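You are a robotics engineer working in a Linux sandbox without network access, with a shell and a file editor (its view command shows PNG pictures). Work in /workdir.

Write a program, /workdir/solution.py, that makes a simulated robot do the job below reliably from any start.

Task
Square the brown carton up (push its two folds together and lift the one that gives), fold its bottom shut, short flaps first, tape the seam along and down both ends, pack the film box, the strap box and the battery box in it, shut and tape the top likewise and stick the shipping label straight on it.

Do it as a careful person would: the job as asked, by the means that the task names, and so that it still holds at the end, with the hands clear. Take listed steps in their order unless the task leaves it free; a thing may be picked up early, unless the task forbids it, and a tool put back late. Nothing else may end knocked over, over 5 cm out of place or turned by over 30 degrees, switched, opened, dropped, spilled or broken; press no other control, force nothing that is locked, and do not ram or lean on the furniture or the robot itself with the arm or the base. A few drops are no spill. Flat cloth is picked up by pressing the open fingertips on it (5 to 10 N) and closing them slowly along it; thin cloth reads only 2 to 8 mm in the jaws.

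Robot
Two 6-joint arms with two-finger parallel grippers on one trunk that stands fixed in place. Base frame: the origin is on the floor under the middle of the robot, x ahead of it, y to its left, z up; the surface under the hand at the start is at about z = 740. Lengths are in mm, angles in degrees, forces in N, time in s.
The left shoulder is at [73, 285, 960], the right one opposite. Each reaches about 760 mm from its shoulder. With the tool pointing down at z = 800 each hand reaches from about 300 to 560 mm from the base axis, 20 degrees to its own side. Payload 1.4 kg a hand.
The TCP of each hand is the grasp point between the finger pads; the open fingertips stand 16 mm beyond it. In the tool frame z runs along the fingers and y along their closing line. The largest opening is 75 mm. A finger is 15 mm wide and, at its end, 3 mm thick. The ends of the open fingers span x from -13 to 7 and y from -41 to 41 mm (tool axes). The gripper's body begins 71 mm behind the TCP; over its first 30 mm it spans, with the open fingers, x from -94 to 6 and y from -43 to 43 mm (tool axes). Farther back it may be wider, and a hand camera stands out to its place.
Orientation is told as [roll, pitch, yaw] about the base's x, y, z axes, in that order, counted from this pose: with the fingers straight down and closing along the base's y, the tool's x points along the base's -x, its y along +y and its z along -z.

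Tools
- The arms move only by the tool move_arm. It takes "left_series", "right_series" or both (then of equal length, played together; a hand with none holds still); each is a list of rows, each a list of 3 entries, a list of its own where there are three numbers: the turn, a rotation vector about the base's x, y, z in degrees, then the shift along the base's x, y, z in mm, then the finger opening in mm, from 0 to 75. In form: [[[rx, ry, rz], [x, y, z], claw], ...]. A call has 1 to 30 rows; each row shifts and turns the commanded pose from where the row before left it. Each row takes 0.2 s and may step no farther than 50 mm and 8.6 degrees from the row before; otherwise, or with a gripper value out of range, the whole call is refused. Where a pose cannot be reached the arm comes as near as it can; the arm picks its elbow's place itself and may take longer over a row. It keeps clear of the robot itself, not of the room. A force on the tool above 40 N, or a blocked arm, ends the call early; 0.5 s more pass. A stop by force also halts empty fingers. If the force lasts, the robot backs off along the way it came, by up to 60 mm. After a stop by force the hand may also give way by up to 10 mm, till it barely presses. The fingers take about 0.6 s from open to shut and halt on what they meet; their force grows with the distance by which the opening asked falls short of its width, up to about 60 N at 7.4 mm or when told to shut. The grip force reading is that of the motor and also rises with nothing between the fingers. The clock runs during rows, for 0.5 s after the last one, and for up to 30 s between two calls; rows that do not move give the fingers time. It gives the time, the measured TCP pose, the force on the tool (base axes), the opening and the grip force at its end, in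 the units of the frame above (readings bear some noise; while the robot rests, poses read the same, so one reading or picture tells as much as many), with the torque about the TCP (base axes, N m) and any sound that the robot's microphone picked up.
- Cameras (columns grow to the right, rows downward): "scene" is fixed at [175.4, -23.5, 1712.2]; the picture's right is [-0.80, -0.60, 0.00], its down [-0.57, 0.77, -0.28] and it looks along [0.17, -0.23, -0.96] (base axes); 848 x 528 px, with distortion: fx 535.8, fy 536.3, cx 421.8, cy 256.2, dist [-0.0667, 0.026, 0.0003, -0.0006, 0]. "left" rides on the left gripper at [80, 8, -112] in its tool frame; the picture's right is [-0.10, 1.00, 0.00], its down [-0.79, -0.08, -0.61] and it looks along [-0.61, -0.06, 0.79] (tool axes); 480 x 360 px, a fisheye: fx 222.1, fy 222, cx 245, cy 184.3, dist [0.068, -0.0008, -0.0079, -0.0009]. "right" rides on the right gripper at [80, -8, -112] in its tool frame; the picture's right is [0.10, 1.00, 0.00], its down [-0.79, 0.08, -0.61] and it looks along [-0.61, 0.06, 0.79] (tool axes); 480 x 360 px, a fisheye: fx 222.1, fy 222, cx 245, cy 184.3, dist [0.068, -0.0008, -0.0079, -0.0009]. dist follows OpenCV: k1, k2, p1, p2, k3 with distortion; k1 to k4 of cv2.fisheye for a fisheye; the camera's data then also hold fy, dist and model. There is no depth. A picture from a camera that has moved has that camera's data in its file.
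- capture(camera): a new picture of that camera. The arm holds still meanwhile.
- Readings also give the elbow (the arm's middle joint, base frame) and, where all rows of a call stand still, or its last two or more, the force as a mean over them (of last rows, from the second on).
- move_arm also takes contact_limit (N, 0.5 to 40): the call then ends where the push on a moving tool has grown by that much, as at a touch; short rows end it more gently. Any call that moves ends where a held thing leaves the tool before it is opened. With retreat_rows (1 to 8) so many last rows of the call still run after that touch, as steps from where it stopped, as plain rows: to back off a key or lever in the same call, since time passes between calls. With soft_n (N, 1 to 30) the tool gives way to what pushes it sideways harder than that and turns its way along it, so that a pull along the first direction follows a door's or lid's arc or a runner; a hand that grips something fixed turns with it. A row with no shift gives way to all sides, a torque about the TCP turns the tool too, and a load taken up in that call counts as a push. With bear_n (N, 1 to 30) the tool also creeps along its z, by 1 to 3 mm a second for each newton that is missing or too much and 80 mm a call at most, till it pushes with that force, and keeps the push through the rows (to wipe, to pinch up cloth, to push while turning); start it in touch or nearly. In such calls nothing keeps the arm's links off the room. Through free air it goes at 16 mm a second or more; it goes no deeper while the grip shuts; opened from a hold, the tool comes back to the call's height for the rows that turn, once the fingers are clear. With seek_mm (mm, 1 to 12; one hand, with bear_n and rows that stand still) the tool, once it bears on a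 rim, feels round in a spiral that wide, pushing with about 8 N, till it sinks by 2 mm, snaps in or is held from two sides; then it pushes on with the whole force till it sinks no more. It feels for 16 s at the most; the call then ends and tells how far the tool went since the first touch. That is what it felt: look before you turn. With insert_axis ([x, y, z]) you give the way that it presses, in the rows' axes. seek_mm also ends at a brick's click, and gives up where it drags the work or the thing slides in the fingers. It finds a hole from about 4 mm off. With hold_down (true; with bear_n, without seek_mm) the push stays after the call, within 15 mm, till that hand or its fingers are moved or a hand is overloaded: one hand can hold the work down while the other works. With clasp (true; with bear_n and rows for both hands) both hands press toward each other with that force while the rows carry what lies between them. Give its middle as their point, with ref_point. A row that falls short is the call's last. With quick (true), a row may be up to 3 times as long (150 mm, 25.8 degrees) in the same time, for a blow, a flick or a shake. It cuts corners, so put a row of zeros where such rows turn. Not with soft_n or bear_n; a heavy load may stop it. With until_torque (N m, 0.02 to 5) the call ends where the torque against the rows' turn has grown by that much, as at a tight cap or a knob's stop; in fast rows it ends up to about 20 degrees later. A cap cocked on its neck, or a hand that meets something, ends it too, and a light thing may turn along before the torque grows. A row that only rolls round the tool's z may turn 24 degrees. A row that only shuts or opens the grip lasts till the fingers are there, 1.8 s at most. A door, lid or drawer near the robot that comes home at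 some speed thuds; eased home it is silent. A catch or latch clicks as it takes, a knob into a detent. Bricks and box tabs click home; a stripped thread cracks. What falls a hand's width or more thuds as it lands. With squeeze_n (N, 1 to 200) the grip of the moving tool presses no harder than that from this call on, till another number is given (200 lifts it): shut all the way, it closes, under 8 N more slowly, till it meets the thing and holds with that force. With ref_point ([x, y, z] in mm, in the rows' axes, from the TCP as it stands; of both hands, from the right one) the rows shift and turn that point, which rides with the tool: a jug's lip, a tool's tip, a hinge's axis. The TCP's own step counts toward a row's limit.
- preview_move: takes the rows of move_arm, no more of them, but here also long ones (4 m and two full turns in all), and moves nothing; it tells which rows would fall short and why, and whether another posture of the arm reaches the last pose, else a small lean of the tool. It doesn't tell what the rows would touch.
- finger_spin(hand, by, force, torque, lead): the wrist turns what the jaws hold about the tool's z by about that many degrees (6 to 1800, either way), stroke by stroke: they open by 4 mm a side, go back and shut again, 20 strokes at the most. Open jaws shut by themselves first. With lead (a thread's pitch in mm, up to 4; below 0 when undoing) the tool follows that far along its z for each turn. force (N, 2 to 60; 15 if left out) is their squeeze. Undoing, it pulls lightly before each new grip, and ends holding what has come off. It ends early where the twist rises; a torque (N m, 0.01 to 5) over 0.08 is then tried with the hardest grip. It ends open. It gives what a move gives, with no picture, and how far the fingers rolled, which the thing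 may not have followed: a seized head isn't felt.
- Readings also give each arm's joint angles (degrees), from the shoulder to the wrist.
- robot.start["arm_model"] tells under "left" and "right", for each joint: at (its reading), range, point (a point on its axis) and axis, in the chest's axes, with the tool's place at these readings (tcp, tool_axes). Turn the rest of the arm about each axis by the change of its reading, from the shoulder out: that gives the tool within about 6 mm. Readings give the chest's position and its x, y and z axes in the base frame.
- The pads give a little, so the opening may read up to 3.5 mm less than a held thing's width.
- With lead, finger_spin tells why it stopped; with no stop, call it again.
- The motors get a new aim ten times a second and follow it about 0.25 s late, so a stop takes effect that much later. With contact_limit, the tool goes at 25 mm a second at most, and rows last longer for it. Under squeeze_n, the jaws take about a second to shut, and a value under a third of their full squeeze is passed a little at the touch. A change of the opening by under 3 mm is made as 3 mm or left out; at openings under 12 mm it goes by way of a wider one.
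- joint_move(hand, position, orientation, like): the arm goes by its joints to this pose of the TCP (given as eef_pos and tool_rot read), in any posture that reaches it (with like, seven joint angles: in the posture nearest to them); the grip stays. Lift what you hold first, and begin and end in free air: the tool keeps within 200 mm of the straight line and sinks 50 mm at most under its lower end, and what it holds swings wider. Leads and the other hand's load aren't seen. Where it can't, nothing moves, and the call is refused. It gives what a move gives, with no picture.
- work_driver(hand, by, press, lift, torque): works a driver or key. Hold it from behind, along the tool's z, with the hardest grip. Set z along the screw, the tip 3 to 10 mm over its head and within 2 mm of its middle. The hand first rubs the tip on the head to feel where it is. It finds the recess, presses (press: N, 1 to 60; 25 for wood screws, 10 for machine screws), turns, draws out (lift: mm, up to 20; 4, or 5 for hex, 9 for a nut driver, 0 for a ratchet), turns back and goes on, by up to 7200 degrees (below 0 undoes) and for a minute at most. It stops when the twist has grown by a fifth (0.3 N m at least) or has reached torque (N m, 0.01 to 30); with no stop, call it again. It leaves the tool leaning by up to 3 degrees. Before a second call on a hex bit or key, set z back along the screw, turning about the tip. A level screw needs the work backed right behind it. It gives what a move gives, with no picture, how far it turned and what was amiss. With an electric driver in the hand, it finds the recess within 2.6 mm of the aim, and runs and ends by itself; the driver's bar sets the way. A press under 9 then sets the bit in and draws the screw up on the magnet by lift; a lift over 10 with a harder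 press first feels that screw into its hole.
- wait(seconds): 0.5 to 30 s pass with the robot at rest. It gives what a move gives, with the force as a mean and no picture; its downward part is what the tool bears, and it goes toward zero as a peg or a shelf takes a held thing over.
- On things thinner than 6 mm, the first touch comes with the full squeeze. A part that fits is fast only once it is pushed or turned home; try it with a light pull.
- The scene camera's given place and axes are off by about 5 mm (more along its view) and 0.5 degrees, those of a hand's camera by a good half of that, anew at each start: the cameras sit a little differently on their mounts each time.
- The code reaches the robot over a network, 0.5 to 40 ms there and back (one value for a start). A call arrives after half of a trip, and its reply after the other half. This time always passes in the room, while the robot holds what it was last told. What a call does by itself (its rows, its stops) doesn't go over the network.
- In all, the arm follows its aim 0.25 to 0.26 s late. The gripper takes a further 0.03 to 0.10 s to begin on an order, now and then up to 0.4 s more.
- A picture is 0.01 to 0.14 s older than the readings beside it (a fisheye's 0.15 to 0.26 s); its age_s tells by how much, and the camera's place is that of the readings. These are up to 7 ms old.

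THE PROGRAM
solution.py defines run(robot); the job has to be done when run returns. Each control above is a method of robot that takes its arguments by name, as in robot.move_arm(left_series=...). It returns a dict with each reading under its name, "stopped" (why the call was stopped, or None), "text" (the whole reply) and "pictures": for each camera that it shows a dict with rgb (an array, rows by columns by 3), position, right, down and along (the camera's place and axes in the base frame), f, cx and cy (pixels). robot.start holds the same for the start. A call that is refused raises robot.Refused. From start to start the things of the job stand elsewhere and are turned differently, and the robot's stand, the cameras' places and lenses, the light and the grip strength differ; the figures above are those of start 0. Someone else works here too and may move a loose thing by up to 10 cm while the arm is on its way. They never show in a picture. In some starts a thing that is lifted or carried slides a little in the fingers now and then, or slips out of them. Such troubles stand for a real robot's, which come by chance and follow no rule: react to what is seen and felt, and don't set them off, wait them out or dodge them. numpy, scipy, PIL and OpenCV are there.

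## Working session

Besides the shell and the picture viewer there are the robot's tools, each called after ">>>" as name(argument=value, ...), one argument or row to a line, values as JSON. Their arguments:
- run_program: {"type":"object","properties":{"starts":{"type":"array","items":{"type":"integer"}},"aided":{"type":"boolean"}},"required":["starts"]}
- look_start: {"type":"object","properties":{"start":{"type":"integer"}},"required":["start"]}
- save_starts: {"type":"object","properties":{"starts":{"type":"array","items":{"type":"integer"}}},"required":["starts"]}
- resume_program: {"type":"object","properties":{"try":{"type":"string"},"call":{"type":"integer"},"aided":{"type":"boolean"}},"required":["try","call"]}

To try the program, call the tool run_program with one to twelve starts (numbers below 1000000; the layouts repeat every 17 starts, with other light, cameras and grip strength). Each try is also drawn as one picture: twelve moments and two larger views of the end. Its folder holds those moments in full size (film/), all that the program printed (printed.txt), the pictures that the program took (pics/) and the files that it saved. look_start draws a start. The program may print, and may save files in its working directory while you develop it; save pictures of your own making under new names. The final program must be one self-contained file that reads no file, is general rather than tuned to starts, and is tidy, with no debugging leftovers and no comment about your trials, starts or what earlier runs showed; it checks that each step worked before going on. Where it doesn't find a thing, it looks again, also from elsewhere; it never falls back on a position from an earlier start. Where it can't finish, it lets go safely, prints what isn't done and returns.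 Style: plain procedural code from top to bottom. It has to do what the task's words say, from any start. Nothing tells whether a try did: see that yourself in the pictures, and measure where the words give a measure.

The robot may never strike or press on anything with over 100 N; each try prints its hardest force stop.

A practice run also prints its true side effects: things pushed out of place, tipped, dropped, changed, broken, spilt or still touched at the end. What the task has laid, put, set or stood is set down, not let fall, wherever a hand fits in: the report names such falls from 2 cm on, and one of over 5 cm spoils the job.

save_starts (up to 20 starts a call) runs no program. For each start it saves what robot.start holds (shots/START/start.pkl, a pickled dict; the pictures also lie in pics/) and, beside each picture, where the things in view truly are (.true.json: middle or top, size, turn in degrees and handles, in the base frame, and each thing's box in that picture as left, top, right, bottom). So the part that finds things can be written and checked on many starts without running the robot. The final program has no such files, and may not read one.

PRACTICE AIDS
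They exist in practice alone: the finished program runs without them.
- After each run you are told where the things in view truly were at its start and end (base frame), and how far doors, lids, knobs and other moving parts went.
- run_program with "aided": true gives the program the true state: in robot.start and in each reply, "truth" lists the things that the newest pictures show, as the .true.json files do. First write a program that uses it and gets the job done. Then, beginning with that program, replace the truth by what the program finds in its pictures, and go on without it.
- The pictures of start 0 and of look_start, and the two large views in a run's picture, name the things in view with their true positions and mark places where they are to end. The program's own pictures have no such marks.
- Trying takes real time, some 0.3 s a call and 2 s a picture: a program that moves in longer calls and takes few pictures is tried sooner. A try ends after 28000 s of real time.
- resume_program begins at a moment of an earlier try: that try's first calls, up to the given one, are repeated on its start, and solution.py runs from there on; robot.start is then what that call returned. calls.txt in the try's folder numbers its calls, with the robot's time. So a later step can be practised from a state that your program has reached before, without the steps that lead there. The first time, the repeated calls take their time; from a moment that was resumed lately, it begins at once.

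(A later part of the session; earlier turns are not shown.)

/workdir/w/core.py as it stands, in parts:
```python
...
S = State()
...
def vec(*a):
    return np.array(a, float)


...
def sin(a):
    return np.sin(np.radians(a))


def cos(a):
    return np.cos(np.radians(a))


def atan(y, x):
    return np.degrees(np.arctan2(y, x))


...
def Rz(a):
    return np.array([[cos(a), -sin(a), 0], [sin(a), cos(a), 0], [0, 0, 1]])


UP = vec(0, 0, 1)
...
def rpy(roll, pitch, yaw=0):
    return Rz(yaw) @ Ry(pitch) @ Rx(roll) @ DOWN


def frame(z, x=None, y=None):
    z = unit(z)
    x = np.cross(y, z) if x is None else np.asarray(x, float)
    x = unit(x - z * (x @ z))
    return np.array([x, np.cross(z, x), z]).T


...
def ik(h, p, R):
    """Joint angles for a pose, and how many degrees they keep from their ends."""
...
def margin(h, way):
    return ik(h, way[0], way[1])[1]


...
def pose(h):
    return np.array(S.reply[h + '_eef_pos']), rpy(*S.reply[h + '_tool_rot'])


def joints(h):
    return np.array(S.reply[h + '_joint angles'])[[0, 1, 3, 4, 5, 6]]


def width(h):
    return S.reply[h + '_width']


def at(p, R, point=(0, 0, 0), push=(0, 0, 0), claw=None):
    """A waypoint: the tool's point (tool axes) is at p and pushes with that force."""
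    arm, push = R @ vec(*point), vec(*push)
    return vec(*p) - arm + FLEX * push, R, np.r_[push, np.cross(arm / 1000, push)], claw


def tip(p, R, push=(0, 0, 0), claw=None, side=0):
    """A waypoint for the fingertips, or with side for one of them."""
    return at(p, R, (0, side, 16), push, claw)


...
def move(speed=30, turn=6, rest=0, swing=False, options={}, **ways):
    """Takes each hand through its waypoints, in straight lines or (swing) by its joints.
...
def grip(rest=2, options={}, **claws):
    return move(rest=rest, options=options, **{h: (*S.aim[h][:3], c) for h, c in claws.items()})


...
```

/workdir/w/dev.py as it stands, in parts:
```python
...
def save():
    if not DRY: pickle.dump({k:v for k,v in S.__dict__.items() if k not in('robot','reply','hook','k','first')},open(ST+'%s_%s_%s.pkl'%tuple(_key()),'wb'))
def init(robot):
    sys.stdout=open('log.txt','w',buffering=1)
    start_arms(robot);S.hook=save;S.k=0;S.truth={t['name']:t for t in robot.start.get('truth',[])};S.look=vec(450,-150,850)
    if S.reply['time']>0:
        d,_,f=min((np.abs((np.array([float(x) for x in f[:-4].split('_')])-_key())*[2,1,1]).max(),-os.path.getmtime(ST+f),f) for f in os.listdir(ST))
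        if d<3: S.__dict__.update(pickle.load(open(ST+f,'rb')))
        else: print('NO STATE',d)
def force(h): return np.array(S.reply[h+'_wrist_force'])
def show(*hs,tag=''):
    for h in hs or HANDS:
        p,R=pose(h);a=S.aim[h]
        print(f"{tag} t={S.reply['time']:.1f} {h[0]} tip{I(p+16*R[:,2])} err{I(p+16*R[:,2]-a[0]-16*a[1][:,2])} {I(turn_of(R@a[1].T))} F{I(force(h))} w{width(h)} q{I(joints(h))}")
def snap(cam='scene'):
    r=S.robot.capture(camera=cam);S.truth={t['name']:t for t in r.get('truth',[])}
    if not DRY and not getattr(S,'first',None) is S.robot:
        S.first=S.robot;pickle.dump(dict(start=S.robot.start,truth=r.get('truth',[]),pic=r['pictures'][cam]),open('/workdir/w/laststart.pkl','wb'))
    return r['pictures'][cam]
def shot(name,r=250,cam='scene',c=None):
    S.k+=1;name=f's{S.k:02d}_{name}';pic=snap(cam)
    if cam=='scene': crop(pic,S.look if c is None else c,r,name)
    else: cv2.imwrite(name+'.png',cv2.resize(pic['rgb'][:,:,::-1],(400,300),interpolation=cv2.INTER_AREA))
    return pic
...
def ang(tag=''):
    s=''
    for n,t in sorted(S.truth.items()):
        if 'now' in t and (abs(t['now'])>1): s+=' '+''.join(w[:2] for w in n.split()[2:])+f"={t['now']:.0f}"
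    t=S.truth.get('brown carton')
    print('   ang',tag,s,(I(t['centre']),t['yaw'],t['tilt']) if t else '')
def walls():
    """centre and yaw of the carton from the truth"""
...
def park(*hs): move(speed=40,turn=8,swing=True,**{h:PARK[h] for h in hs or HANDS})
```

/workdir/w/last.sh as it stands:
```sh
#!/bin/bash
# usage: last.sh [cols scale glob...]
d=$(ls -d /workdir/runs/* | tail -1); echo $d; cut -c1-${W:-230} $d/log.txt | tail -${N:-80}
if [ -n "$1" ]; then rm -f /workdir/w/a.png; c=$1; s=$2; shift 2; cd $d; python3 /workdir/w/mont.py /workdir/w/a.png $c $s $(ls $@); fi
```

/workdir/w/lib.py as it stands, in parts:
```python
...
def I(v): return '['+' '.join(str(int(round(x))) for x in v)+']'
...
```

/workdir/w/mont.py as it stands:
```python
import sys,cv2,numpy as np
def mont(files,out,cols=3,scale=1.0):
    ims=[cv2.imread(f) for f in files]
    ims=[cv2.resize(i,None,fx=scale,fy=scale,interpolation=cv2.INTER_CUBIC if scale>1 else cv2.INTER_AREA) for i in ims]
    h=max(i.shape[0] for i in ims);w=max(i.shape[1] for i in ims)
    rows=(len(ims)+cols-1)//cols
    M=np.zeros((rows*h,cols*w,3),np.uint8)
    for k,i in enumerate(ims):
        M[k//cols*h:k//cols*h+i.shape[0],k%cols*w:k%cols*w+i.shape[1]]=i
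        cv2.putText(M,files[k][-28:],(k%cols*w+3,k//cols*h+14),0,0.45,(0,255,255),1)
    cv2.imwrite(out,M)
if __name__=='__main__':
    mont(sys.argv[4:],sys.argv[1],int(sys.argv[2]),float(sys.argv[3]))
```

```bash
cd /workdir && cat w/lib.py | head -220; ls runs | tail -5; ls shots; cat shots/0/pics/*scene*.true.json | head -c 6000
```

```text
import numpy as np, cv2, pickle, time
from scipy.spatial.transform import Rotation as Rot, Slerp
np.set_printoptions(precision=1,suppress=True,linewidth=200)
R0=np.diag([-1.,1,-1])
A=lambda *a: np.array(a,float)
def rv(v): return Rot.from_rotvec(np.radians(v)).as_matrix()
def Rx(a): return rv([a,0,0])
def Ry(a): return rv([0,a,0])
def Rz(a): return rv([0,0,a])
def rvec(R): return np.degrees(Rot.from_matrix(R).as_rotvec())
def rpy2R(a): return Rot.from_euler('xyz',a,degrees=True).as_matrix()@R0
def R2rpy(R): return Rot.from_matrix(R@R0).as_euler('xyz',degrees=True)
def unit(v): v=np.array(v,float); return v/np.linalg.norm(v)
def frame(z,y=None,x=None):
    z=unit(z)
    if y is not None:
        y=np.array(y,float);y=unit(y-z*(y@z));x=np.cross(y,z)
    else:
        x=np.array(x,float);x=unit(x-z*(x@z));y=np.cross(z,x)
    return np.array([x,y,z]).T
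class G: pass
H=('left','right')
def init(robot):
    import sys;sys.stdout=open('log.txt','w',buffering=1)
    G.robot=robot;G.r=robot.start;G.cmd={};G.claw={};G.n=0
    for h in H:
        G.cmd[h]=pose(h);G.claw[h]=float(np.clip(G.r[h+'_width'],0,75))
    import os
    if G.r['time']>0:
        k=[G.r['time'],G.r['left_eef_pos'][0],G.r['right_eef_pos'][1]]
        d,_,f=min((np.abs((np.array([float(x) for x in f[:-4].split('_')])-k)*[2,1,1]).max(),-os.path.getmtime('/workdir/w/st/'+f),f) for f in os.listdir('/workdir/w/st'))
        print('nearest state',k,f,d)
        if d<3: G.cmd,G.claw,G.mem=pickle.load(open('/workdir/w/st/'+f,'rb'))
def key(): return '/workdir/w/st/%s_%s_%s.pkl'%(round(G.r['time'],1),G.r['left_eef_pos'][0],G.r['right_eef_pos'][1])
G.mem={}
def save(): pickle.dump((G.cmd,G.claw,G.mem),open(key(),'wb'))
def pose(h): return np.array(G.r[h+'_eef_pos']),rpy2R(G.r[h+'_tool_rot'])
def force(h): return np.array(G.r[h+'_wrist_force'])
def q6(h): return np.array(G.r[h+'_joint angles'])[[0,1,3,4,5,6]]
def I(v): return '['+' '.join(str(int(round(x))) for x in v)+']'
def tip(p,R): return (np.array(p,float)-16*R[:,2],R)
def show(h,tag=''):
    p,R=pose(h);c,C=G.cmd[h]
    print(f"{tag} t={G.r['time']:.1f} {h[0]} tip{I(p+16*R[:,2])} err{I(p-c)} {I(rvec(R@C.T))} F{I(force(h))} f{felt(h)} w{G.r[h+'_width']} q{I(q6(h))}",G.r['stopped'] or '')
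def extra():
    return [l for l in G.r['text'].split('\n') if not l.startswith(('left_','right_','chest','time','left joints','right joints','stops so far'))]

# ---------------- kinematics
SIDE={'left':1,'right':-1}
QLO=A(-148,-88,2,-88,2,-118);QHI=A(173,118,175,88,178,118)
WR=A(44,0,166.3);L1=264.;L2=np.hypot(245,60);B2=np.degrees(np.arctan2(60,245))
RT=np.array([[0,0,1.],[0,1,0],[-1,0,0]])
def fk(h,q,full=False):
    s=-SIDE[h];b=A(60,300*SIDE[h],960);Z=Rz(s*q[0])
    sh=b+Z@A(20,0,0);el=sh+Z@Ry(q[1])@A(0,0,L1)
    w4=el+Z@Ry(q[1]+q[2]-90)@A(245,0,60)
    R4=Z@Ry(q[1]+q[2]-90+q[3]);W=w4+R4@A(74,0,0)
    R=R4@Rz(SIDE[h]*(q[4]-90))@Rx(s*q[5])@RT
    if full: return W+R@WR,R,(sh,el,w4,W)
    return W+R@WR,R
def ik(h,p,R):
    """returns q, margin (deg; negative when out of range)"""
    s=-SIDE[h];W=p-R@WR-A(60,300*SIDE[h],960)
    a=np.degrees(np.arctan2(W[1],W[0]));Rl=Rz(-a)@R;d=Rl[:,2]
    ph=np.degrees(np.arcsin(np.clip(d[1],-1,1)));th=np.degrees(np.arctan2(-d[2],d[0]))
    if th<-120: th+=360
    u=np.hypot(W[0],W[1])-20-74*np.cos(np.radians(th));v=W[2]+74*np.sin(np.radians(th))
    D=np.hypot(u,v);c=(L1**2+L2**2-D*D)/(2*L1*L2)
    g=np.degrees(np.arccos(np.clip(c,-1,1)))
    al=np.degrees(np.arccos(np.clip((L1**2+D*D-L2**2)/(2*L1*D),-1,1)))
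    q2=np.degrees(np.arctan2(u,v))-al;q3=180-g+B2
    M=(Ry(th)@Rz(ph)).T@Rl@RT.T
    q=A(s*a,q2,q3,th-(q2+q3-90),90+SIDE[h]*ph,s*np.degrees(np.arctan2(M[2,1],M[1,1])))
    return q,min((q-QLO).min(),(QHI-q).min(),(L1+L2-D)*0.8)

# ---------------- motion
def steps(p0,R0_,p1,R1,v,w):
    return max(1,int(np.ceil(max(np.linalg.norm(p1-p0)/v,np.linalg.norm(rvec(R1@R0_.T))/w)-1e-6)))
def line(p0,R0_,p1,R1,n):
    t=rvec(R1@R0_.T)
    return [(p0+(p1-p0)*k/n,rv(t*k/n)@R0_) for k in range(1,n+1)]
def play(paths,claws=None,**kw):
    """paths: hand -> list of (p,R[,claw]) absolute poses, one per row"""
    claws=claws or {}
    n=max(len(v) for v in paths.values())
    for h in claws: G.claw[h]=claws[h]
    for h in paths: paths[h]=list(paths[h])+[paths[h][-1]]*(n-len(paths[h]))
    for i in range(0,n,30):
        args={};seq={}
        for h,P in paths.items():
            p,R=G.cmd[h];rows=[];seq[h]=[(p,R)]
            for w in P[i:i+30]:
                if len(w)>2: G.claw[h]=w[2]
                rows.append([rvec(w[1]@R.T).tolist(),(w[0]-p).tolist(),float(G.claw[h])]);p,R=w[0],w[1];seq[h].append((p,R))
            args[h+'_series']=rows
        G.r=G.robot.move_arm(**args,**kw);G.n+=1
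        st=G.r['stopped']
        for h in paths: G.cmd[h]=seq[h][-1]
        if st:
            print('STOP',st)
            import re
            m=re.search(r'row (\d+)',st);k=int(m.group(1)) if m else len(seq[h])-1
            for h in paths:
                k=min(k,len(seq[h])-1);a,b=seq[h][k-1],seq[h][k];d=b[0]-a[0];p,R=pose(h)
                if 'now the measured' in st: G.cmd[h]=(p,R)
                elif np.linalg.norm(d)>1e-3:
                    t=(p-a[0])@d/(d@d);G.cmd[h]=(a[0]+t*d,rv(rvec(b[1]@a[1].T)*np.clip(t,0,1))@a[1])
                else: G.cmd[h]=a
            save();return False
        save()
        e=extra()
        if e:
            print('NOTE',e)
            if 'out of reach' in G.r['text'] or 'short by' in G.r['text']:
                for h in paths: G.cmd[h]=pose(h)
                return False
    return True
def go(v=30,w=6,hold=0,claws=None,kw={},**T):
    """T: hand=[(p,R),...] waypoints, same count for both hands"""
    T={h:([x] if isinstance(x,tuple) else x) for h,x in T.items()}
    cur={h:G.cmd[h] for h in T};paths={h:[] for h in T}
    for k in range(max(len(x) for x in T.values())):
        nx={}
        for h in T:
            p,R=T[h][min(k,len(T[h])-1)][:2]
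            nx[h]=(cur[h][0] if p is None else np.array(p,float),cur[h][1] if R is None else R)
            q,m=ik(h,*nx[h])
            if m<0: print('UNREACH',h,nx[h][0],q,round(m,1))
        n=max(steps(*cur[h],*nx[h],v,w) for h in T)
        for h in T: paths[h]+=line(*cur[h],*nx[h],n)
        cur=nx
    for h in T: paths[h]+=[paths[h][-1]]*hold
    return play(paths,claws,**kw)
def goj(v=40,w=8,claws=None,**T):
    paths={}
    qs={h:(ik(h,*G.cmd[h])[0],ik(h,np.array(T[h][0],float),T[h][1])) for h in T}
    for h in T:
        if qs[h][1][1]<0: print('UNREACH',h,T[h][0],qs[h][1])
    n=1
    while True:
        ok=True
        for h in T:
            a,b=qs[h][0],qs[h][1][0]
            P=[fk(h,a+(b-a)*k/n) for k in range(1,n)]+[(np.array(T[h][0],float),T[h][1])]
            ok&=all(steps(*x,*y,v,w)==1 for x,y in zip([G.cmd[h]]+P,P));paths[h]=P
        if ok or n>120: break
        n+=1
    return play(paths,claws)
def grip(n=2,kw={},**T): return play({h:[G.cmd[h]]*n for h in T},T,**kw)
def shift(h,d,v=20,**k): return go(v=v,**{h:(G.cmd[h][0]+np.array(d,float),None)},**k)
def snap(cam='scene',name=None):
    r=G.robot.capture(camera=cam);G.n+=1;pic=r['pictures'][cam];G.truth={t['name']:t for t in r.get('truth',[])}
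    if name: cv2.imwrite(name+'.png',pic['rgb'][:,:,::-1]);pickle.dump(r,open(name+'.pkl','wb'))
    return pic
def truth(*keys):
    for n,t in sorted(G.truth.items()):
        if any(k in n for k in keys): print('   ',n.replace('brown carton','C'),*[f'{k[0]}={t[k]}' for k in('centre','yaw','tilt','now','foot_top_z') if k in t])

# ---------------- cameras
def project(pic,P):
    P=np.asarray(P,float);C=(P-pic['position'])@np.array([pic['right'],pic['down'],pic['along']]).T
    x,y,z=C[...,0],C[...,1],C[...,2];k=pic['dist']
    if pic['model']=='fisheye':
        r=np.hypot(x,y)+1e-9;t=np.arctan2(r,z);t2=t*t
        s=t*(1+t2*(k[0]+t2*(k[1]+t2*(k[2]+t2*k[3]))))/r;u,v=x*s,y*s
    else:
        x=x/z;y=y/z;r2=x*x+y*y;s=1+r2*(k[0]+r2*(k[1]+r2*k[4]))
        u=x*s+2*k[2]*x*y+k[3]*(r2+2*x*x);v=y*s+k[2]*(r2+2*y*y)+2*k[3]*x*y
    return np.stack([pic['f']*u+pic['cx'],pic['fy']*v+pic['cy']],-1)
def rays(pic,uv):
    uv=np.asarray(uv,float);sh=uv.shape[:-1];uv=uv.reshape(-1,2)
    x=(uv[:,0]-pic['cx'])/pic['f'];y=(uv[:,1]-pic['cy'])/pic['fy'];k=np.array(pic['dist'],float)
    if pic['model']=='fisheye':
        rd=np.hypot(x,y)+1e-9;t=rd.copy()
        for _ in range(12): t2=t*t;t=rd/(1+t2*(k[0]+t2*(k[1]+t2*(k[2]+t2*k[3]))))
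        d=np.stack([x/rd*np.sin(t),y/rd*np.sin(t),np.cos(t)],-1)
    else:
        n=cv2.undistortPoints(np.stack([x,y],-1)[:,None],np.eye(3),k)[:,0];d=np.c_[n,np.ones(len(n))]
    d=d@np.array([pic['right'],pic['down'],pic['along']]);d/=np.linalg.norm(d,axis=1)[:,None]
    return d.reshape(*sh,3)
def onplane(pic,uv,z):
    d=rays(pic,uv);c=np.array(pic['position']);return c+d*((z-c[2])/d[...,2])[...,None]
def topview(pic,z,x0,x1,y0,y1,s=1.):
    X,Y=np.meshgrid(np.arange(x1,x0,-s),np.arange(y1,y0,-s),indexing='ij')
    uv=project(pic,np.stack([X,Y,np.full(X.shape,float(z))],-1)).astype(np.float32)
    return cv2.remap(pic['rgb'],uv[...,0],uv[...,1],cv2.INTER_CUBIC)
def loadpic(base):
    import json
    p=json.load(open(base+'.json'));p={k:(np.array(v) if isinstance(v,list) else v) for k,v in p.items()}
    p['rgb']=cv2.imread(base+'.png')[:,:,::-1].copy();return p
def crop(pic,c,r,name,s=1.5):
    u,v=project(pic,c);k=int(r*pic['f']/np.linalg.norm(np.array(c)-pic['position']))
    im=cv2.getRectSubPix(np.ascontiguousarray(pic['rgb'][:,:,::-1]),(2*k,2*k),(float(u),float(v)))
    cv2.imwrite(name+'.png',cv2.resize(im,(400,400),interpolation=cv2.INTER_CUBIC))
def shot(name,c=None,r=250,keys=(),cam='scene'):
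    G.k=getattr(G,'k',0)+1;name=f's{G.k:02d}_{name}'
    pic=snap(cam)
    if cam=='scene': crop(pic,c if c is not None else G.look,r,name)
    else: cv2.imwrite(name+'.png',cv2.resize(pic['rgb'][:,:,::-1],(400,300),interpolation=cv2.INTER_AREA))
    if keys: print(name);truth(*keys)
    return pic
def ang():
    s=''
    for n,t in sorted(G.truth.items()):
        if 'now' in t and (abs(t['now'])>1): s+=' '+''.join(w[:2] for w in n.split()[2:])+f"={t['now']:.0f}"
    t=G.truth.get('brown carton')
    print('   ang',s,(t['centre'],t['yaw'],t['tilt']) if t else '')
def jac(h,q):
    p,R=fk(h,q);J=np.zeros((6,6))
    for i in range(6):
        d=np.zeros(6);d[i]=0.01;p2,R2=fk(h,q+d)
        J[:3,i]=(p2-p)/np.radians(0.01)/1000;J[3:,i]=rvec(R2@R.T)/0.01
    return J
KP=A(80,80,80,10,10,10)
def push(h,p,R,F,at=A(0,0,16)):
    """commanded pose under which the tool, standing at p,R, presses with F (N) at the tool point at"""
    q,m=ik(h,p,R);F=np.array(F,float)
    return fk(h,q+np.degrees(jac(h,q).T@np.r_[F,np.cross(R@at/1000,F)]/KP))
def felt(h,at=A(0,0,16)):
    """force that the tool exerts, from the joints' lag"""
034_start15
035_start15
036_start15
037_start15
038_start15
0
1
10
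11
12
13
14
15
16
2
3
4
5
6
7
8
9
{"time_s": 0.0, "things": [{"name": "brown carton", "centre": [317.0, -256.0, 742.0], "size": [220.0, 101.0, 4.0], "yaw": -66.0, "tilt": 0, "foot_top_z": [740.0, 743.0], "box": [389, 241, 445, 331]}, {"name": "film box", "centre": [485.0, -88.0, 759.0], "size": [114.0, 56.0, 38.0], "yaw": 177.0, "tilt": 0, "foot_top_z": [740.0, 778.0], "box": [266, 248, 336, 314]}, {"name": "brown carton inside", "top": [276.0, -274.0, 818.0], "size": [208.0, 138.0], "yaw": -66.0}, {"name": "strap box", "centre": [314.0, -70.0, 760.0], "size": [100.0, 50.0, 40.0], "yaw": 33.0, "tilt": 0, "foot_top_z": [740.0, 780.0], "box": [339, 328, 397, 364]}, {"name": "battery box", "centre": [304.0, 76.0, 755.0], "size": [76.0, 48.0, 30.0], "yaw": 45.0, "tilt": 0, "foot_top_z": [740.0, 770.0], "box": [311, 401, 345, 434]}, {"name": "shipping label", "centre": [493.0, 83.0, 815.0], "size": [76.0, 114.0, 0.0], "yaw": -116.0, "tilt": 0, "foot_top_z": [814.0, 816.0], "box": [192, 310, 243, 393]}, {"name": "brown carton left wall", "centre": [302.0, -224.0, 748.0], "moves": "turns", "axis": [-0.91, -0.41, 0.0], "pivot": [334.0, -292.0, 749.0], "now": 2.0, "shut_open": [90.0, 0.0], "box": [391, 241, 459, 330]}, {"name": "brown carton left bottom flap", "centre": [225.0, -259.0, 748.0], "handles": [[208.0, -293.0, 749.0]], "moves": "turns", "axis": [0.41, -0.91, 0.03], "pivot": [260.0, -243.0, 748.0], "now": 0.0, "shut_open": [90.0, 0.0], "box": [443, 253, 497, 337]}, {"name": "brown carton front bottom flap", "centre": [236.0, -293.0, 742.0], "handles": [[194.0, -273.0, 742.0]], "moves": "turns", "axis": [-0.41, 0.91, 0.0], "pivot": [271.0, -277.0, 742.0], "now": 0.0, "shut_open": [90.0, 0.0], "box": [445, 251, 500, 337]}, {"name": "brown carton left top flap", "centre":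 [380.0, -189.0, 748.0], "handles": [[407.0, -176.0, 748.0]], "moves": "turns", "axis": [-0.41, 0.91, -0.03], "pivot": [345.0, -204.0, 748.0], "now": 0.0, "shut_open": [90.0, 0.0], "box": [351, 234, 410, 316]}, {"name": "brown carton front top flap", "centre": [398.0, -219.0, 742.0], "handles": [[425.0, -207.0, 742.0]], "moves": "turns", "axis": [0.41, -0.91, 0.0], "pivot": [363.0, -235.0, 742.0], "now": 0.0, "shut_open": [90.0, 0.0], "box": [350, 231, 408, 316]}, {"name": "label feeder", "centre": [516.0, 72.0, 777.0], "size": [120.0, 118.0, 75.0], "yaw": -116.0, "tilt": 0, "foot_top_z": [740.0, 815.0], "box": [175, 292, 260, 382]}, {"name": "brown carton back wall", "centre": [379.0, -392.0, 751.0], "moves": "turns", "axis": [-0.91, -0.41, 0.0], "pivot": [425.0, -492.0, 749.0], "now": 178.0, "shut_open": [90.0, 0.0], "box": [407, 198, 470, 253]}, {"name": "brown carton back bottom flap", "centre": [298.0, -429.0, 751.0], "handles": [[286.0, -474.0, 751.0]], "moves": "turns", "axis": [0.41, -0.91, 0.0], "pivot": [333.0, -413.0, 751.0], "now": 0.0, "shut_open": [90.0, 0.0], "box": [461, 164, 516, 259]}, {"name": "brown carton back top flap", "centre": [460.0, -355.0, 751.0], "handles": [[487.0, -343.0, 751.0]], "moves": "turns", "axis": [-0.41, 0.91, 0.0], "pivot": [425.0, -371.0, 751.0], "now": 0.0, "shut_open": [90.0, 0.0], "box": [369, 143, 417, 239]}]}
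```

View /workdir/start0/pics/000_scene.png

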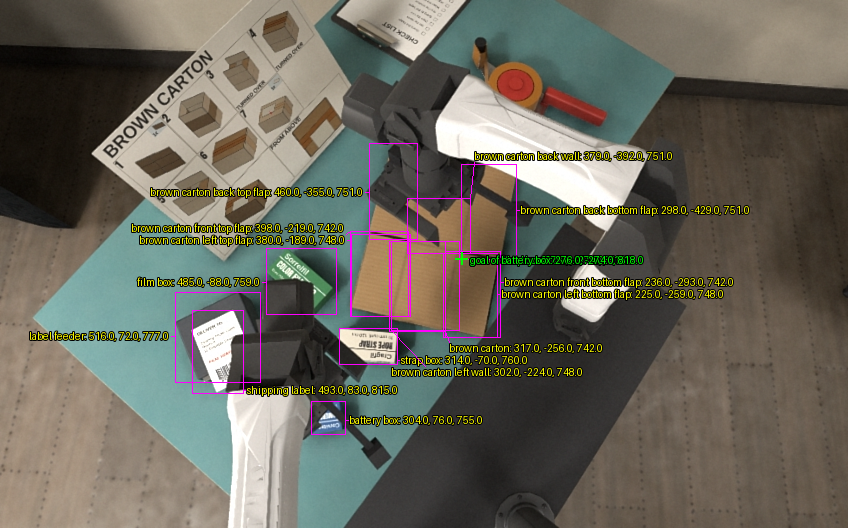

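```bash
cd /workdir && tail -5 runs/038_start15/calls.txt; cat runs/038_start15/log.txt | cut -c1-200; ls runs/038_start15 runs/038_start15/pics | head -40; ls runs/0*/pics/*left.png runs/0*/pics/*right.png | wc -l
python3 - <<'E'
import cv2
im=cv2.imread('/workdir/shots/0/pics/000_scene.png')
import glob
print(glob.glob('/workdir/shots/0/pics/*'))
E
```

```text
77 143.3 s capture
78 144.6 s move_arm
79 145.7 s move_arm
80 146.9 s move_arm
81 146.9 s capture
carton [436 -155 866] 2
 t=128.1 l tip[388 -135 1011] err[-2 1 -7] [1 1 1] F[2 -1 3] w0.0 q[63 27 126 -76 120 -7]
 t=128.1 r tip[535 -205 999] err[-4 -1 -3] [1 2 0] F[0 -1 4] w0.0 q[-3 9 119 -15 45 -15]
 t=129.3 l tip[392 -134 1008] err[-2 2 0] [0 0 0] F[-2 0 7] w0.0 q[62 28 127 -79 119 -7]
 t=129.3 r tip[532 -206 986] err[-2 -1 -5] [0 1 0] F[0 -1 6] w0.0 q[-3 9 122 -18 45 -15]
   ang 0  babofl=1 batofl=1 bawa=91 frbofl=1 lebofl=84 lewa=89 ribofl=90 riwa=89 ('[360 -156 866]', -88.0, 90)
 t=130.8 l tip[409 -136 1004] err[-6 -4 4] [-1 -1 -1] F[-6 6 9] w0.0 q[60 29 124 -76 116 -5]
 t=130.8 r tip[510 -210 983] err[1 -5 -4] [0 1 -2] F[9 1 5] w0.0 q[-4 4 128 -21 46 -15]
   ang 20  babofl=17 bawa=90 frbofl=14 lebofl=84 lewa=90 ribofl=90 riwa=90 ('[360 -157 866]', -89.0, 90)
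 t=132.3 l tip[428 -137 992] err[-6 -8 10] [-1 -1 -1] F[-3 1 6] w0.0 q[57 27 120 -60 112 0]
 t=132.3 r tip[485 -213 971] err[-1 -7 -5] [-1 1 -1] F[7 1 6] w0.0 q[-5 1 137 -28 45 -14]
   ang 40  babofl=38 bawa=91 frbofl=28 lebofl=85 lewa=89 ribofl=90 riwa=89 ('[360 -158 866]', -90.0, 90)
STOP stopped in row 5 (left hand): the arm was blocked (hand on something outside); the commanded pose is now the measured one
 t=134.3 l tip[443 -138 983] err[0 0 0] [0 0 0] F[0 1 0] w0.0 q[55 29 118 -57 110 2]
 t=134.3 r tip[471 -212 964] err[0 0 0] [0 0 0] F[1 0 0] w0.0 q[-5 0 143 -37 44 -13]
   ang 60  babofl=48 batofl=-2 bawa=90 frbofl=42 frtofl=2 lebofl=87 lewa=90 ribofl=90 riwa=90 ('[357 -157 866]', -91.0, 90)
STOP stopped in row 7 (left hand): the arm was blocked (hand on something outside); the commanded pose is now the measured one
 t=136.8 l tip[455 -120 928] err[0 0 0] [0 0 0] F[0 2 1] w0.0 q[53 34 119 -60 111 0]
 t=136.8 r tip[458 -207 919] err[0 0 0] [0 0 0] F[0 0 0] w0.0 q[-5 6 148 -44 43 -13]
   ang 80  babofl=87 bawa=92 frbofl=87 frtofl=2 lebofl=90 lewa=88 ribofl=90 riwa=88 ('[357 -152 866]', -88.0, 90)
   ang   babofl=86 bawa=92 frbofl=85 frtofl=1 lebofl=90 lewa=88 ribofl=90 riwa=88 ('[358 -152 866]', -88.0, 90)
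   ang   babofl=48 bawa=92 frbofl=48 frtofl=2 lebofl=89 lewa=88 ribofl=90 riwa=88 ('[356 -153 866]', -88.0, 90)
carton [432 -152 866] 2
runs/038_start15:
calls.txt
film
film.png
log.txt
pics
printed.txt
s01_a.png
s02_b.png
s03_c.png
solution.py

runs/038_start15/pics:
081_scene.json
081_scene.png
084_scene.json
084_scene.png
086_scene.json
086_scene.png
088_scene.json
088_scene.png
090_scene.json
090_scene.png
092_scene.json
092_scene.png
094_scene.json
094_scene.png
096_scene.json
096_scene.png
100_scene.json
100_scene.png
62
['/workdir/shots/0/pics/000_scene.png', '/workdir/shots/0/pics/000_left.json', '/workdir/shots/0/pics/000_left.png', '/workdir/shots/0/pics/000_scene.json', '/workdir/shots/0/pics/000_scene.true.json', '/workdir/shots/0/pics/000_right.true.json', '/workdir/shots/0/pics/000_right.png', '/workdir/shots/0/pics/000_left.true.json', '/workdir/shots/0/pics/000_right.json']
```

```bash
cd /workdir && cat > w/st.py <<'E'
from dev import *
# ---------------- tape gun
GUN_LEAN=30
def gun_point(u,v,ug=-60):
    return vec((u-ug)*cos(GUN_LEAN),-(v+17),(u-ug)*sin(GUN_LEAN))
ROLLER=gun_point(138,-48)
def gripR(yaw):
    u=Rz(yaw)@vec(1,0,0);return frame(-UP*cos(GUN_LEAN)+u*sin(GUN_LEAN),x=u)
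def takegun(g,yaw=10):
    p=vec(g[0],g[1],769)+Rz(yaw)@vec(-60,-17,0)
    d=next(d for d in range(0,40) if min(ik('right',p+vec(0,0,k),gripR(yaw+d))[1] for k in (0,70))>1.5)
    R=gripR(yaw+d);print('turn',d);S.gun=(p,R)
    move(swing=True,speed=40,turn=8,right=at(p+110*UP,R,claw=75))
    move(speed=15,right=at(p,R),rest=1);show('right')
    grip(4,right=0);grip(3,right=0);show('right')
    S.load['right']=(5,gun_point(18,-3))
    move(speed=15,right=at(p+130*UP,R),rest=1);show('right')
def gunR(t,psi):
    u=-(cos(psi)*t+sin(psi)*UP);v=-sin(psi)*t+cos(psi)*UP;w=np.cross(u,v)
    return frame(-w*cos(GUN_LEAN)+u*sin(GUN_LEAN),x=u)
def gun(P,t,psi,F=(0,0,0)): return at(P,gunR(t,psi),ROLLER,F)
def showgun(tag=''):
    p,R=pose('right');u=R@vec(cos(GUN_LEAN),0,sin(GUN_LEAN));v=-R[:,1]
    print(tag,f"t={S.reply['time']:.1f} roller",I(p+R@ROLLER),'psi',round(atan(-u[2],v[2])),'F',I(force('right')),'T',S.reply['right_torque'],'w',width('right'),I(joints('right')),[l for l in S.reply['text'].split('\n') if 'sound' in l or 'hear' in l])
E
cat > solution.py <<'E'
import sys; sys.path.insert(0,'/workdir/w')
from st import *
def run(robot):
    init(robot);snap()
    c,yaw=walls();S.look=c+vec(0,0,60);Z=Rz(yaw);o=c*[1,1,0];zh=917
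    W=lambda x,y,z:o+Z@vec(x,y,zh+z)
    park('right')
    takegun((564,-516))
    RL=rpy(0,-35,yaw-90)
    move(swing=True,left=tip(W(0,30,110),RL,claw=60))
    move(speed=15,left=tip(W(0,30,45),RL));show('left');shot('a');ang()
    move(speed=8,left=[tip(W(0,30,25),RL,(0,0,-8),50),tip(W(0,30,12),RL,(0,0,-12),36),tip(W(0,30,4),RL,(0,0,-15),30)],rest=2);show('left');shot('b');ang()
    t=Z@vec(0,1,0)
    move(swing=True,right=gun(W(0,-190,60),t,105));showgun()
    move(speed=15,right=gun(W(0,-150,-45),t,108),rest=2);showgun();shot('c');ang();shot('l',cam='left')
    save()
E
python3 w/dry.py
```

```text
UNREACH left [ 435. -116. 1040.] [ 44.  56.  14.  83.  66. -39.]
UNREACH left [ 435. -116.  975.] [ 44.  62.  14.  77.  66. -39.]
dry ok
```

```bash
cd /workdir && cat w/t6.py; python3 w/t6.py; ls -la w/*.png
```

```text
import sys; sys.path.insert(0,'/workdir/w')
from lib import *
import glob,json
ims=[]
for s in range(17):
    pic=loadpic(glob.glob(f'/workdir/shots/{s}/pics/*scene.png')[0][:-4])
    k=3.5;im=topview(pic,745,80,950,-800,500,k)[:,:,::-1].copy()
    px=lambda x,y:(int((500-y)/k),int((950-x)/k))
    for x in range(200,901,100): cv2.line(im,px(x,500),px(x,-800),(255,255,255) if x==400 else (90,90,90),1) if x%200==0 else None
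    for y in range(-600,401,200): cv2.line(im,px(80,y),px(950,y),(255,255,255) if y==0 else (90,90,90),1)
    cv2.putText(im,str(s),(4,20),0,.7,(0,255,255),2);ims.append(im)
ims.append(ims[0]*0)
cv2.imwrite('/workdir/w/a.png',np.vstack([np.hstack(ims[i:i+3]) for i in range(0,18,3)]))
-rw-r--r-- 1 agent agent 2466374 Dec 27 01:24 w/a.png
-rw-r--r-- 1 agent agent  669954 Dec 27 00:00 w/b.png
```

View /workdir/w/a.png

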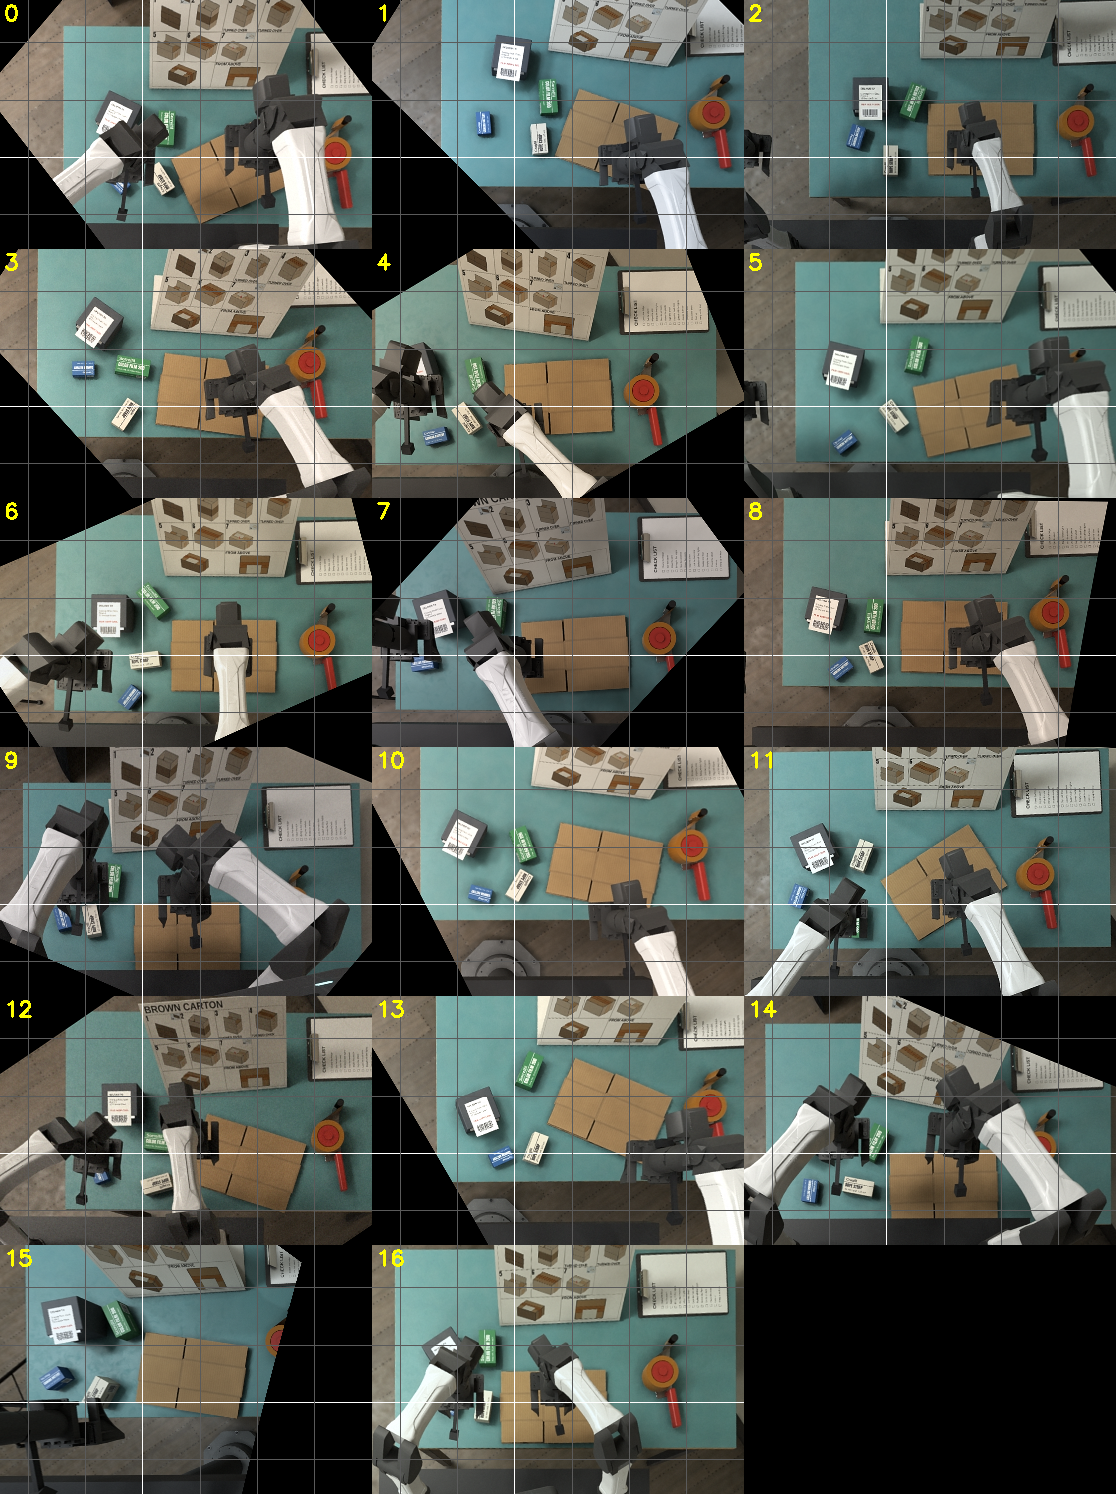

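```bash
cd /workdir && python3 - <<'E'
import sys; sys.path.insert(0,'/workdir/w')
from dev import *
for c in ((432,-120),(420,-200),(460,-200),(420,-250),(470,-250)):
  for head in (-50,-60,-70,-80,-90):
    print(c,head,[ (l,round(min(margin('left',tip((*c,z),rpy(0,-l,head))) for z in (917,990)))) for l in (30,40,45,50,55,60,70)])
E
```

```text
(432, -120) -50 [(30, -9), (40, 27), (45, 45), (50, 63), (55, 73), (60, 70), (70, 57)]
(432, -120) -60 [(30, -11), (40, 25), (45, 43), (50, 60), (55, 72), (60, 72), (70, 59)]
(432, -120) -70 [(30, -14), (40, 19), (45, 36), (50, 53), (55, 66), (60, 64), (70, 61)]
(432, -120) -80 [(30, -20), (40, 11), (45, 27), (50, 42), (55, 56), (60, 54), (70, 49)]
(432, -120) -90 [(30, -27), (40, -1), (45, 13), (50, 27), (55, 41), (60, 45), (70, 38)]
(420, -200) -50 [(30, -48), (40, -11), (45, 7), (50, 24), (55, 42), (60, 59), (70, 64)]
(420, -200) -60 [(30, -48), (40, -12), (45, 6), (50, 24), (55, 42), (60, 59), (70, 64)]
(420, -200) -70 [(30, -50), (40, -15), (45, 2), (50, 20), (55, 37), (60, 53), (70, 66)]
(420, -200) -80 [(30, -55), (40, -22), (45, -5), (50, 11), (55, 27), (60, 43), (70, 56)]
(420, -200) -90 [(30, -61), (40, -32), (45, -17), (50, -2), (55, 13), (60, 28), (70, 45)]
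(460, -200) -50 [(30, -65), (40, -28), (45, -10), (50, 8), (55, 25), (60, 42), (70, 67)]
(460, -200) -60 [(30, -65), (40, -29), (45, -12), (50, 6), (55, 23), (60, 40), (70, 68)]
(460, -200) -70 [(30, -68), (40, -34), (45, -17), (50, 0), (55, 17), (60, 33), (70, 63)]
(460, -200) -80 [(30, -73), (40, -41), (45, -25), (50, -9), (55, 7), (60, 22), (70, 51)]
(460, -200) -90 [(30, -80), (40, -52), (45, -38), (50, -23), (55, -9), (60, 6), (70, 34)]
(420, -250) -50 [(30, -77), (40, -41), (45, -23), (50, -6), (55, 12), (60, 28), (70, 59)]
(420, -250) -60 [(30, -77), (40, -41), (45, -23), (50, -5), (55, 13), (60, 29), (70, 60)]
(420, -250) -70 [(30, -79), (40, -43), (45, -26), (50, -8), (55, 9), (60, 25), (70, 55)]
(420, -250) -80 [(30, -82), (40, -49), (45, -32), (50, -16), (55, 1), (60, 17), (70, 46)]
(420, -250) -90 [(30, -88), (40, -58), (45, -43), (50, -27), (55, -12), (60, 3), (70, 31)]
(470, -250) -50 [(30, -97), (40, -61), (45, -43), (50, -26), (55, -8), (60, 8), (70, 38)]
(470, -250) -60 [(30, -98), (40, -62), (45, -44), (50, -26), (55, -9), (60, 7), (70, 37)]
(470, -250) -70 [(30, -100), (40, -65), (45, -48), (50, -31), (55, -14), (60, 2), (70, 31)]
(470, -250) -80 [(30, -105), (40, -72), (45, -56), (50, -40), (55, -24), (60, -8), (70, 20)]
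(470, -250) -90 [(30, -112), (40, -82), (45, -68), (50, -53), (55, -38), (60, -24), (70, 4)]
```

```bash
cd /workdir && sed -i 's/RL=rpy(0,-35,yaw-90)/RL=rpy(0,-52,yaw-72)/; s/W(0,30,/W(0,35,/g' solution.py && python3 w/dry.py
```

```text
dry ok
```

>>> resume_program(
  try="038_start15",
  call=80,
  aided=true,
)

```text
start 15: the program ran to its end; ended at 178 s after 16 calls; force stops 0; side effects: order front bottom is still touched; order gun is still touched; order gun does not stay where it was left; picture: runs/039_start15/film.png
truly, at the start (base frame, mm): film box middle [684.0, 59.0, 759.0], turned 25.0 degrees; brown carton inside top [466.0, -91.0, 818.0], turned -99.0 degrees; strap box middle [438.0, 132.0, 760.0], turned -30.0 degrees; battery box middle [488.0, 291.0, 755.0], turned -56.0 degrees; shipping label middle [651.0, 192.0, 815.0], turned -80.0 degrees; brown carton front bottom flap middle [422.0, -84.0, 742.0], turned to 0.0 degrees (shut 90.0, open 0.0); brown carton left bottom flap middle [432.0, -50.0, 748.0], turned to 0.0 degrees (shut 90.0, open 0.0); brown carton back bottom flap middle [398.0, -232.0, 751.0], turned to 0.0 degrees (shut 90.0, open 0.0); brown carton right bottom flap middle [397.0, -268.0, 744.0], turned to -0.0 degrees (shut 90.0, open 0.0); brown carton left wall middle [516.0, -64.0, 748.0], turned to 2.0 degrees (shut 90.0, open 0.0); brown carton back wall middle [486.0, -246.0, 751.0], turned to 178.0 degrees (shut 90.0, open 0.0); brown carton right wall middle [481.0, -281.0, 744.0], turned to 2.0 degrees (shut 90.0, open 0.0); brown carton left top flap middle [599.0, -77.0, 748.0], turned to 0.0 degrees (shut 90.0, open 0.0); brown carton front top flap middle [598.0, -113.0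, 742.0], turned to 0.0 degrees (shut 90.0, open 0.0); label feeder middle [676.0, 196.0, 777.0], turned -80.0 degrees; brown carton back top flap middle [574.0, -261.0, 751.0], turned to 0.0 degrees (shut 90.0, open 0.0)
truly, at the end (base frame, mm): brown carton middle [379.0, -168.0, 866.0], turned -82.0 degrees; film box middle [684.0, 59.0, 759.0], turned 25.0 degrees; brown carton inside top [455.0, -157.0, 911.0], turned -82.0 degrees; strap box middle [438.0, 132.0, 760.0], turned -30.0 degrees; battery box middle [488.0, 291.0, 755.0], turned -56.0 degrees; shipping label middle [651.0, 192.0, 815.0], turned -80.0 degrees; brown carton left bottom flap middle [444.0, -87.0, 914.0], turned to 88.8 degrees (shut 90.0, open 0.0); brown carton front bottom flap middle [411.0, -163.0, 938.0], turned to 56.8 degrees (shut 90.0, open 0.0); red tape gun middle [425.0, -391.0, 939.0], turned 56.0 degrees; brown carton back bottom flap middle [504.0, -156.0, 943.0], turned to 47.9 degrees (shut 90.0, open 0.0); brown carton left wall middle [440.0, -49.0, 866.0], turned to 87.6 degrees (shut 90.0, open 0.0); brown carton right bottom flap middle [468.0, -232.0, 913.0], turned to 90.3 degrees (shut 90.0, open 0.0); brown carton back wall middle [532.0, -152.0, 866.0], turned to 92.4 degrees (shut 90.0, open 0.0); brown carton left top flap middle [440.0, -49.0, 782.0], turned to 0.0 degrees (shut 90.0, open 0.0); brown carton right wall middle [472.0, -270.0, 866.0], turned to 87.6 degrees (shut 90.0, open 0.0); brown carton front top flap middle [378.0, -168.0, 778.0], turned to -1.2 degrees (shut 90.0, open 0.0)
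truly, parts that move: brown carton front bottom flap turns from 90 (shut) to 0 (open) degrees: 0 at the start, 0 to 86.9 on the way, 56.8 at the end; brown carton left bottom flap turns from 90 (shut) to 0 (open) degrees: 0 at the start, 0 to 89.6 on the way, 88.8 at the end; brown carton back bottom flap turns from 90 (shut) to 0 (open) degrees: 0 at the start, 0 to 87 on the way, 47.9 at the end; brown carton right bottom flap turns from 90 (shut) to 0 (open) degrees: -0 at the start, -0 to 90.5 on the way, 90.3 at the end; brown carton left wall turns from 90 (shut) to 0 (open) degrees: 2 at the start, 2 to 89.9 on the way, 87.6 at the end; brown carton back wall turns from 90 (shut) to 0 (open) degrees: 178 at the start, 90.1 to 178 on the way, 92.4 at the end; brown carton right wall turns from 90 (shut) to 0 (open) degrees: 2 at the start, 2 to 89.9 on the way, 87.6 at the end; brown carton left top flap turns from 90 (shut) to 0 (open) degrees: 0 at the start, 0 to 0 on the way, 0 at the end
```

```bash
cd /workdir && w/last.sh 4 1 's*.png'
```

```text
/workdir/runs/039_start15
carton [432 -152 866] 2
turn 16
 t=156.9 r tip[511 -538 750] err[-4 2 -5] [2 -1 -1] F[1 0 3] w75.0 q[-42 54 89 24 61 117]
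 t=160.3 r tip[513 -541 751] err[-2 -1 -4] [2 -1 -2] F[2 -2 3] w21.9 q[-42 54 89 23 61 118]
 t=163.0 r tip[513 -540 879] err[-2 -1 -6] [2 -1 -2] F[0 0 -7] w21.9 q[-42 40 81 46 61 118]
 t=167.2 l tip[428 -114 953] err[-3 3 -9] [2 0 -1] F[0 -1 3] w59.7 q[43 29 83 21 69 -19]
   ang   babofl=48 bawa=92 frbofl=49 lebofl=89 lewa=88 ribofl=90 riwa=88 ('[362 -152 866]', -88.0, 90)
STOP stopped in row 9 (left hand): the arm was blocked (hand on something outside); the commanded pose is now the measured one
 t=170.0 l tip[427 -123 944] err[0 0 0] [0 0 0] F[0 1 4] w31.7 q[42 29 88 12 64 -17]
   ang   babofl=48 bawa=93 frbofl=57 frtofl=-1 lebofl=89 lewa=87 ribofl=90 riwa=87 ('[379 -167 866]', -82.0, 90)
 t=175.8 roller [446 -330 931] psi 109 F [4 -4 1] T [0.05, 0.22, -0.13] w 21.9 [-34 -14 111 22 54 2] []
 t=178.3 roller [444 -294 829] psi 111 F [0 -4 -1] T [0.01, 0.15, 0.12] w 21.9 [-29 -15 137 -5 57 7] []
   ang   babofl=48 bawa=92 frbofl=57 frtofl=-1 lebofl=89 lewa=88 ribofl=90 riwa=88 ('[379 -168 866]', -82.0, 90)
```

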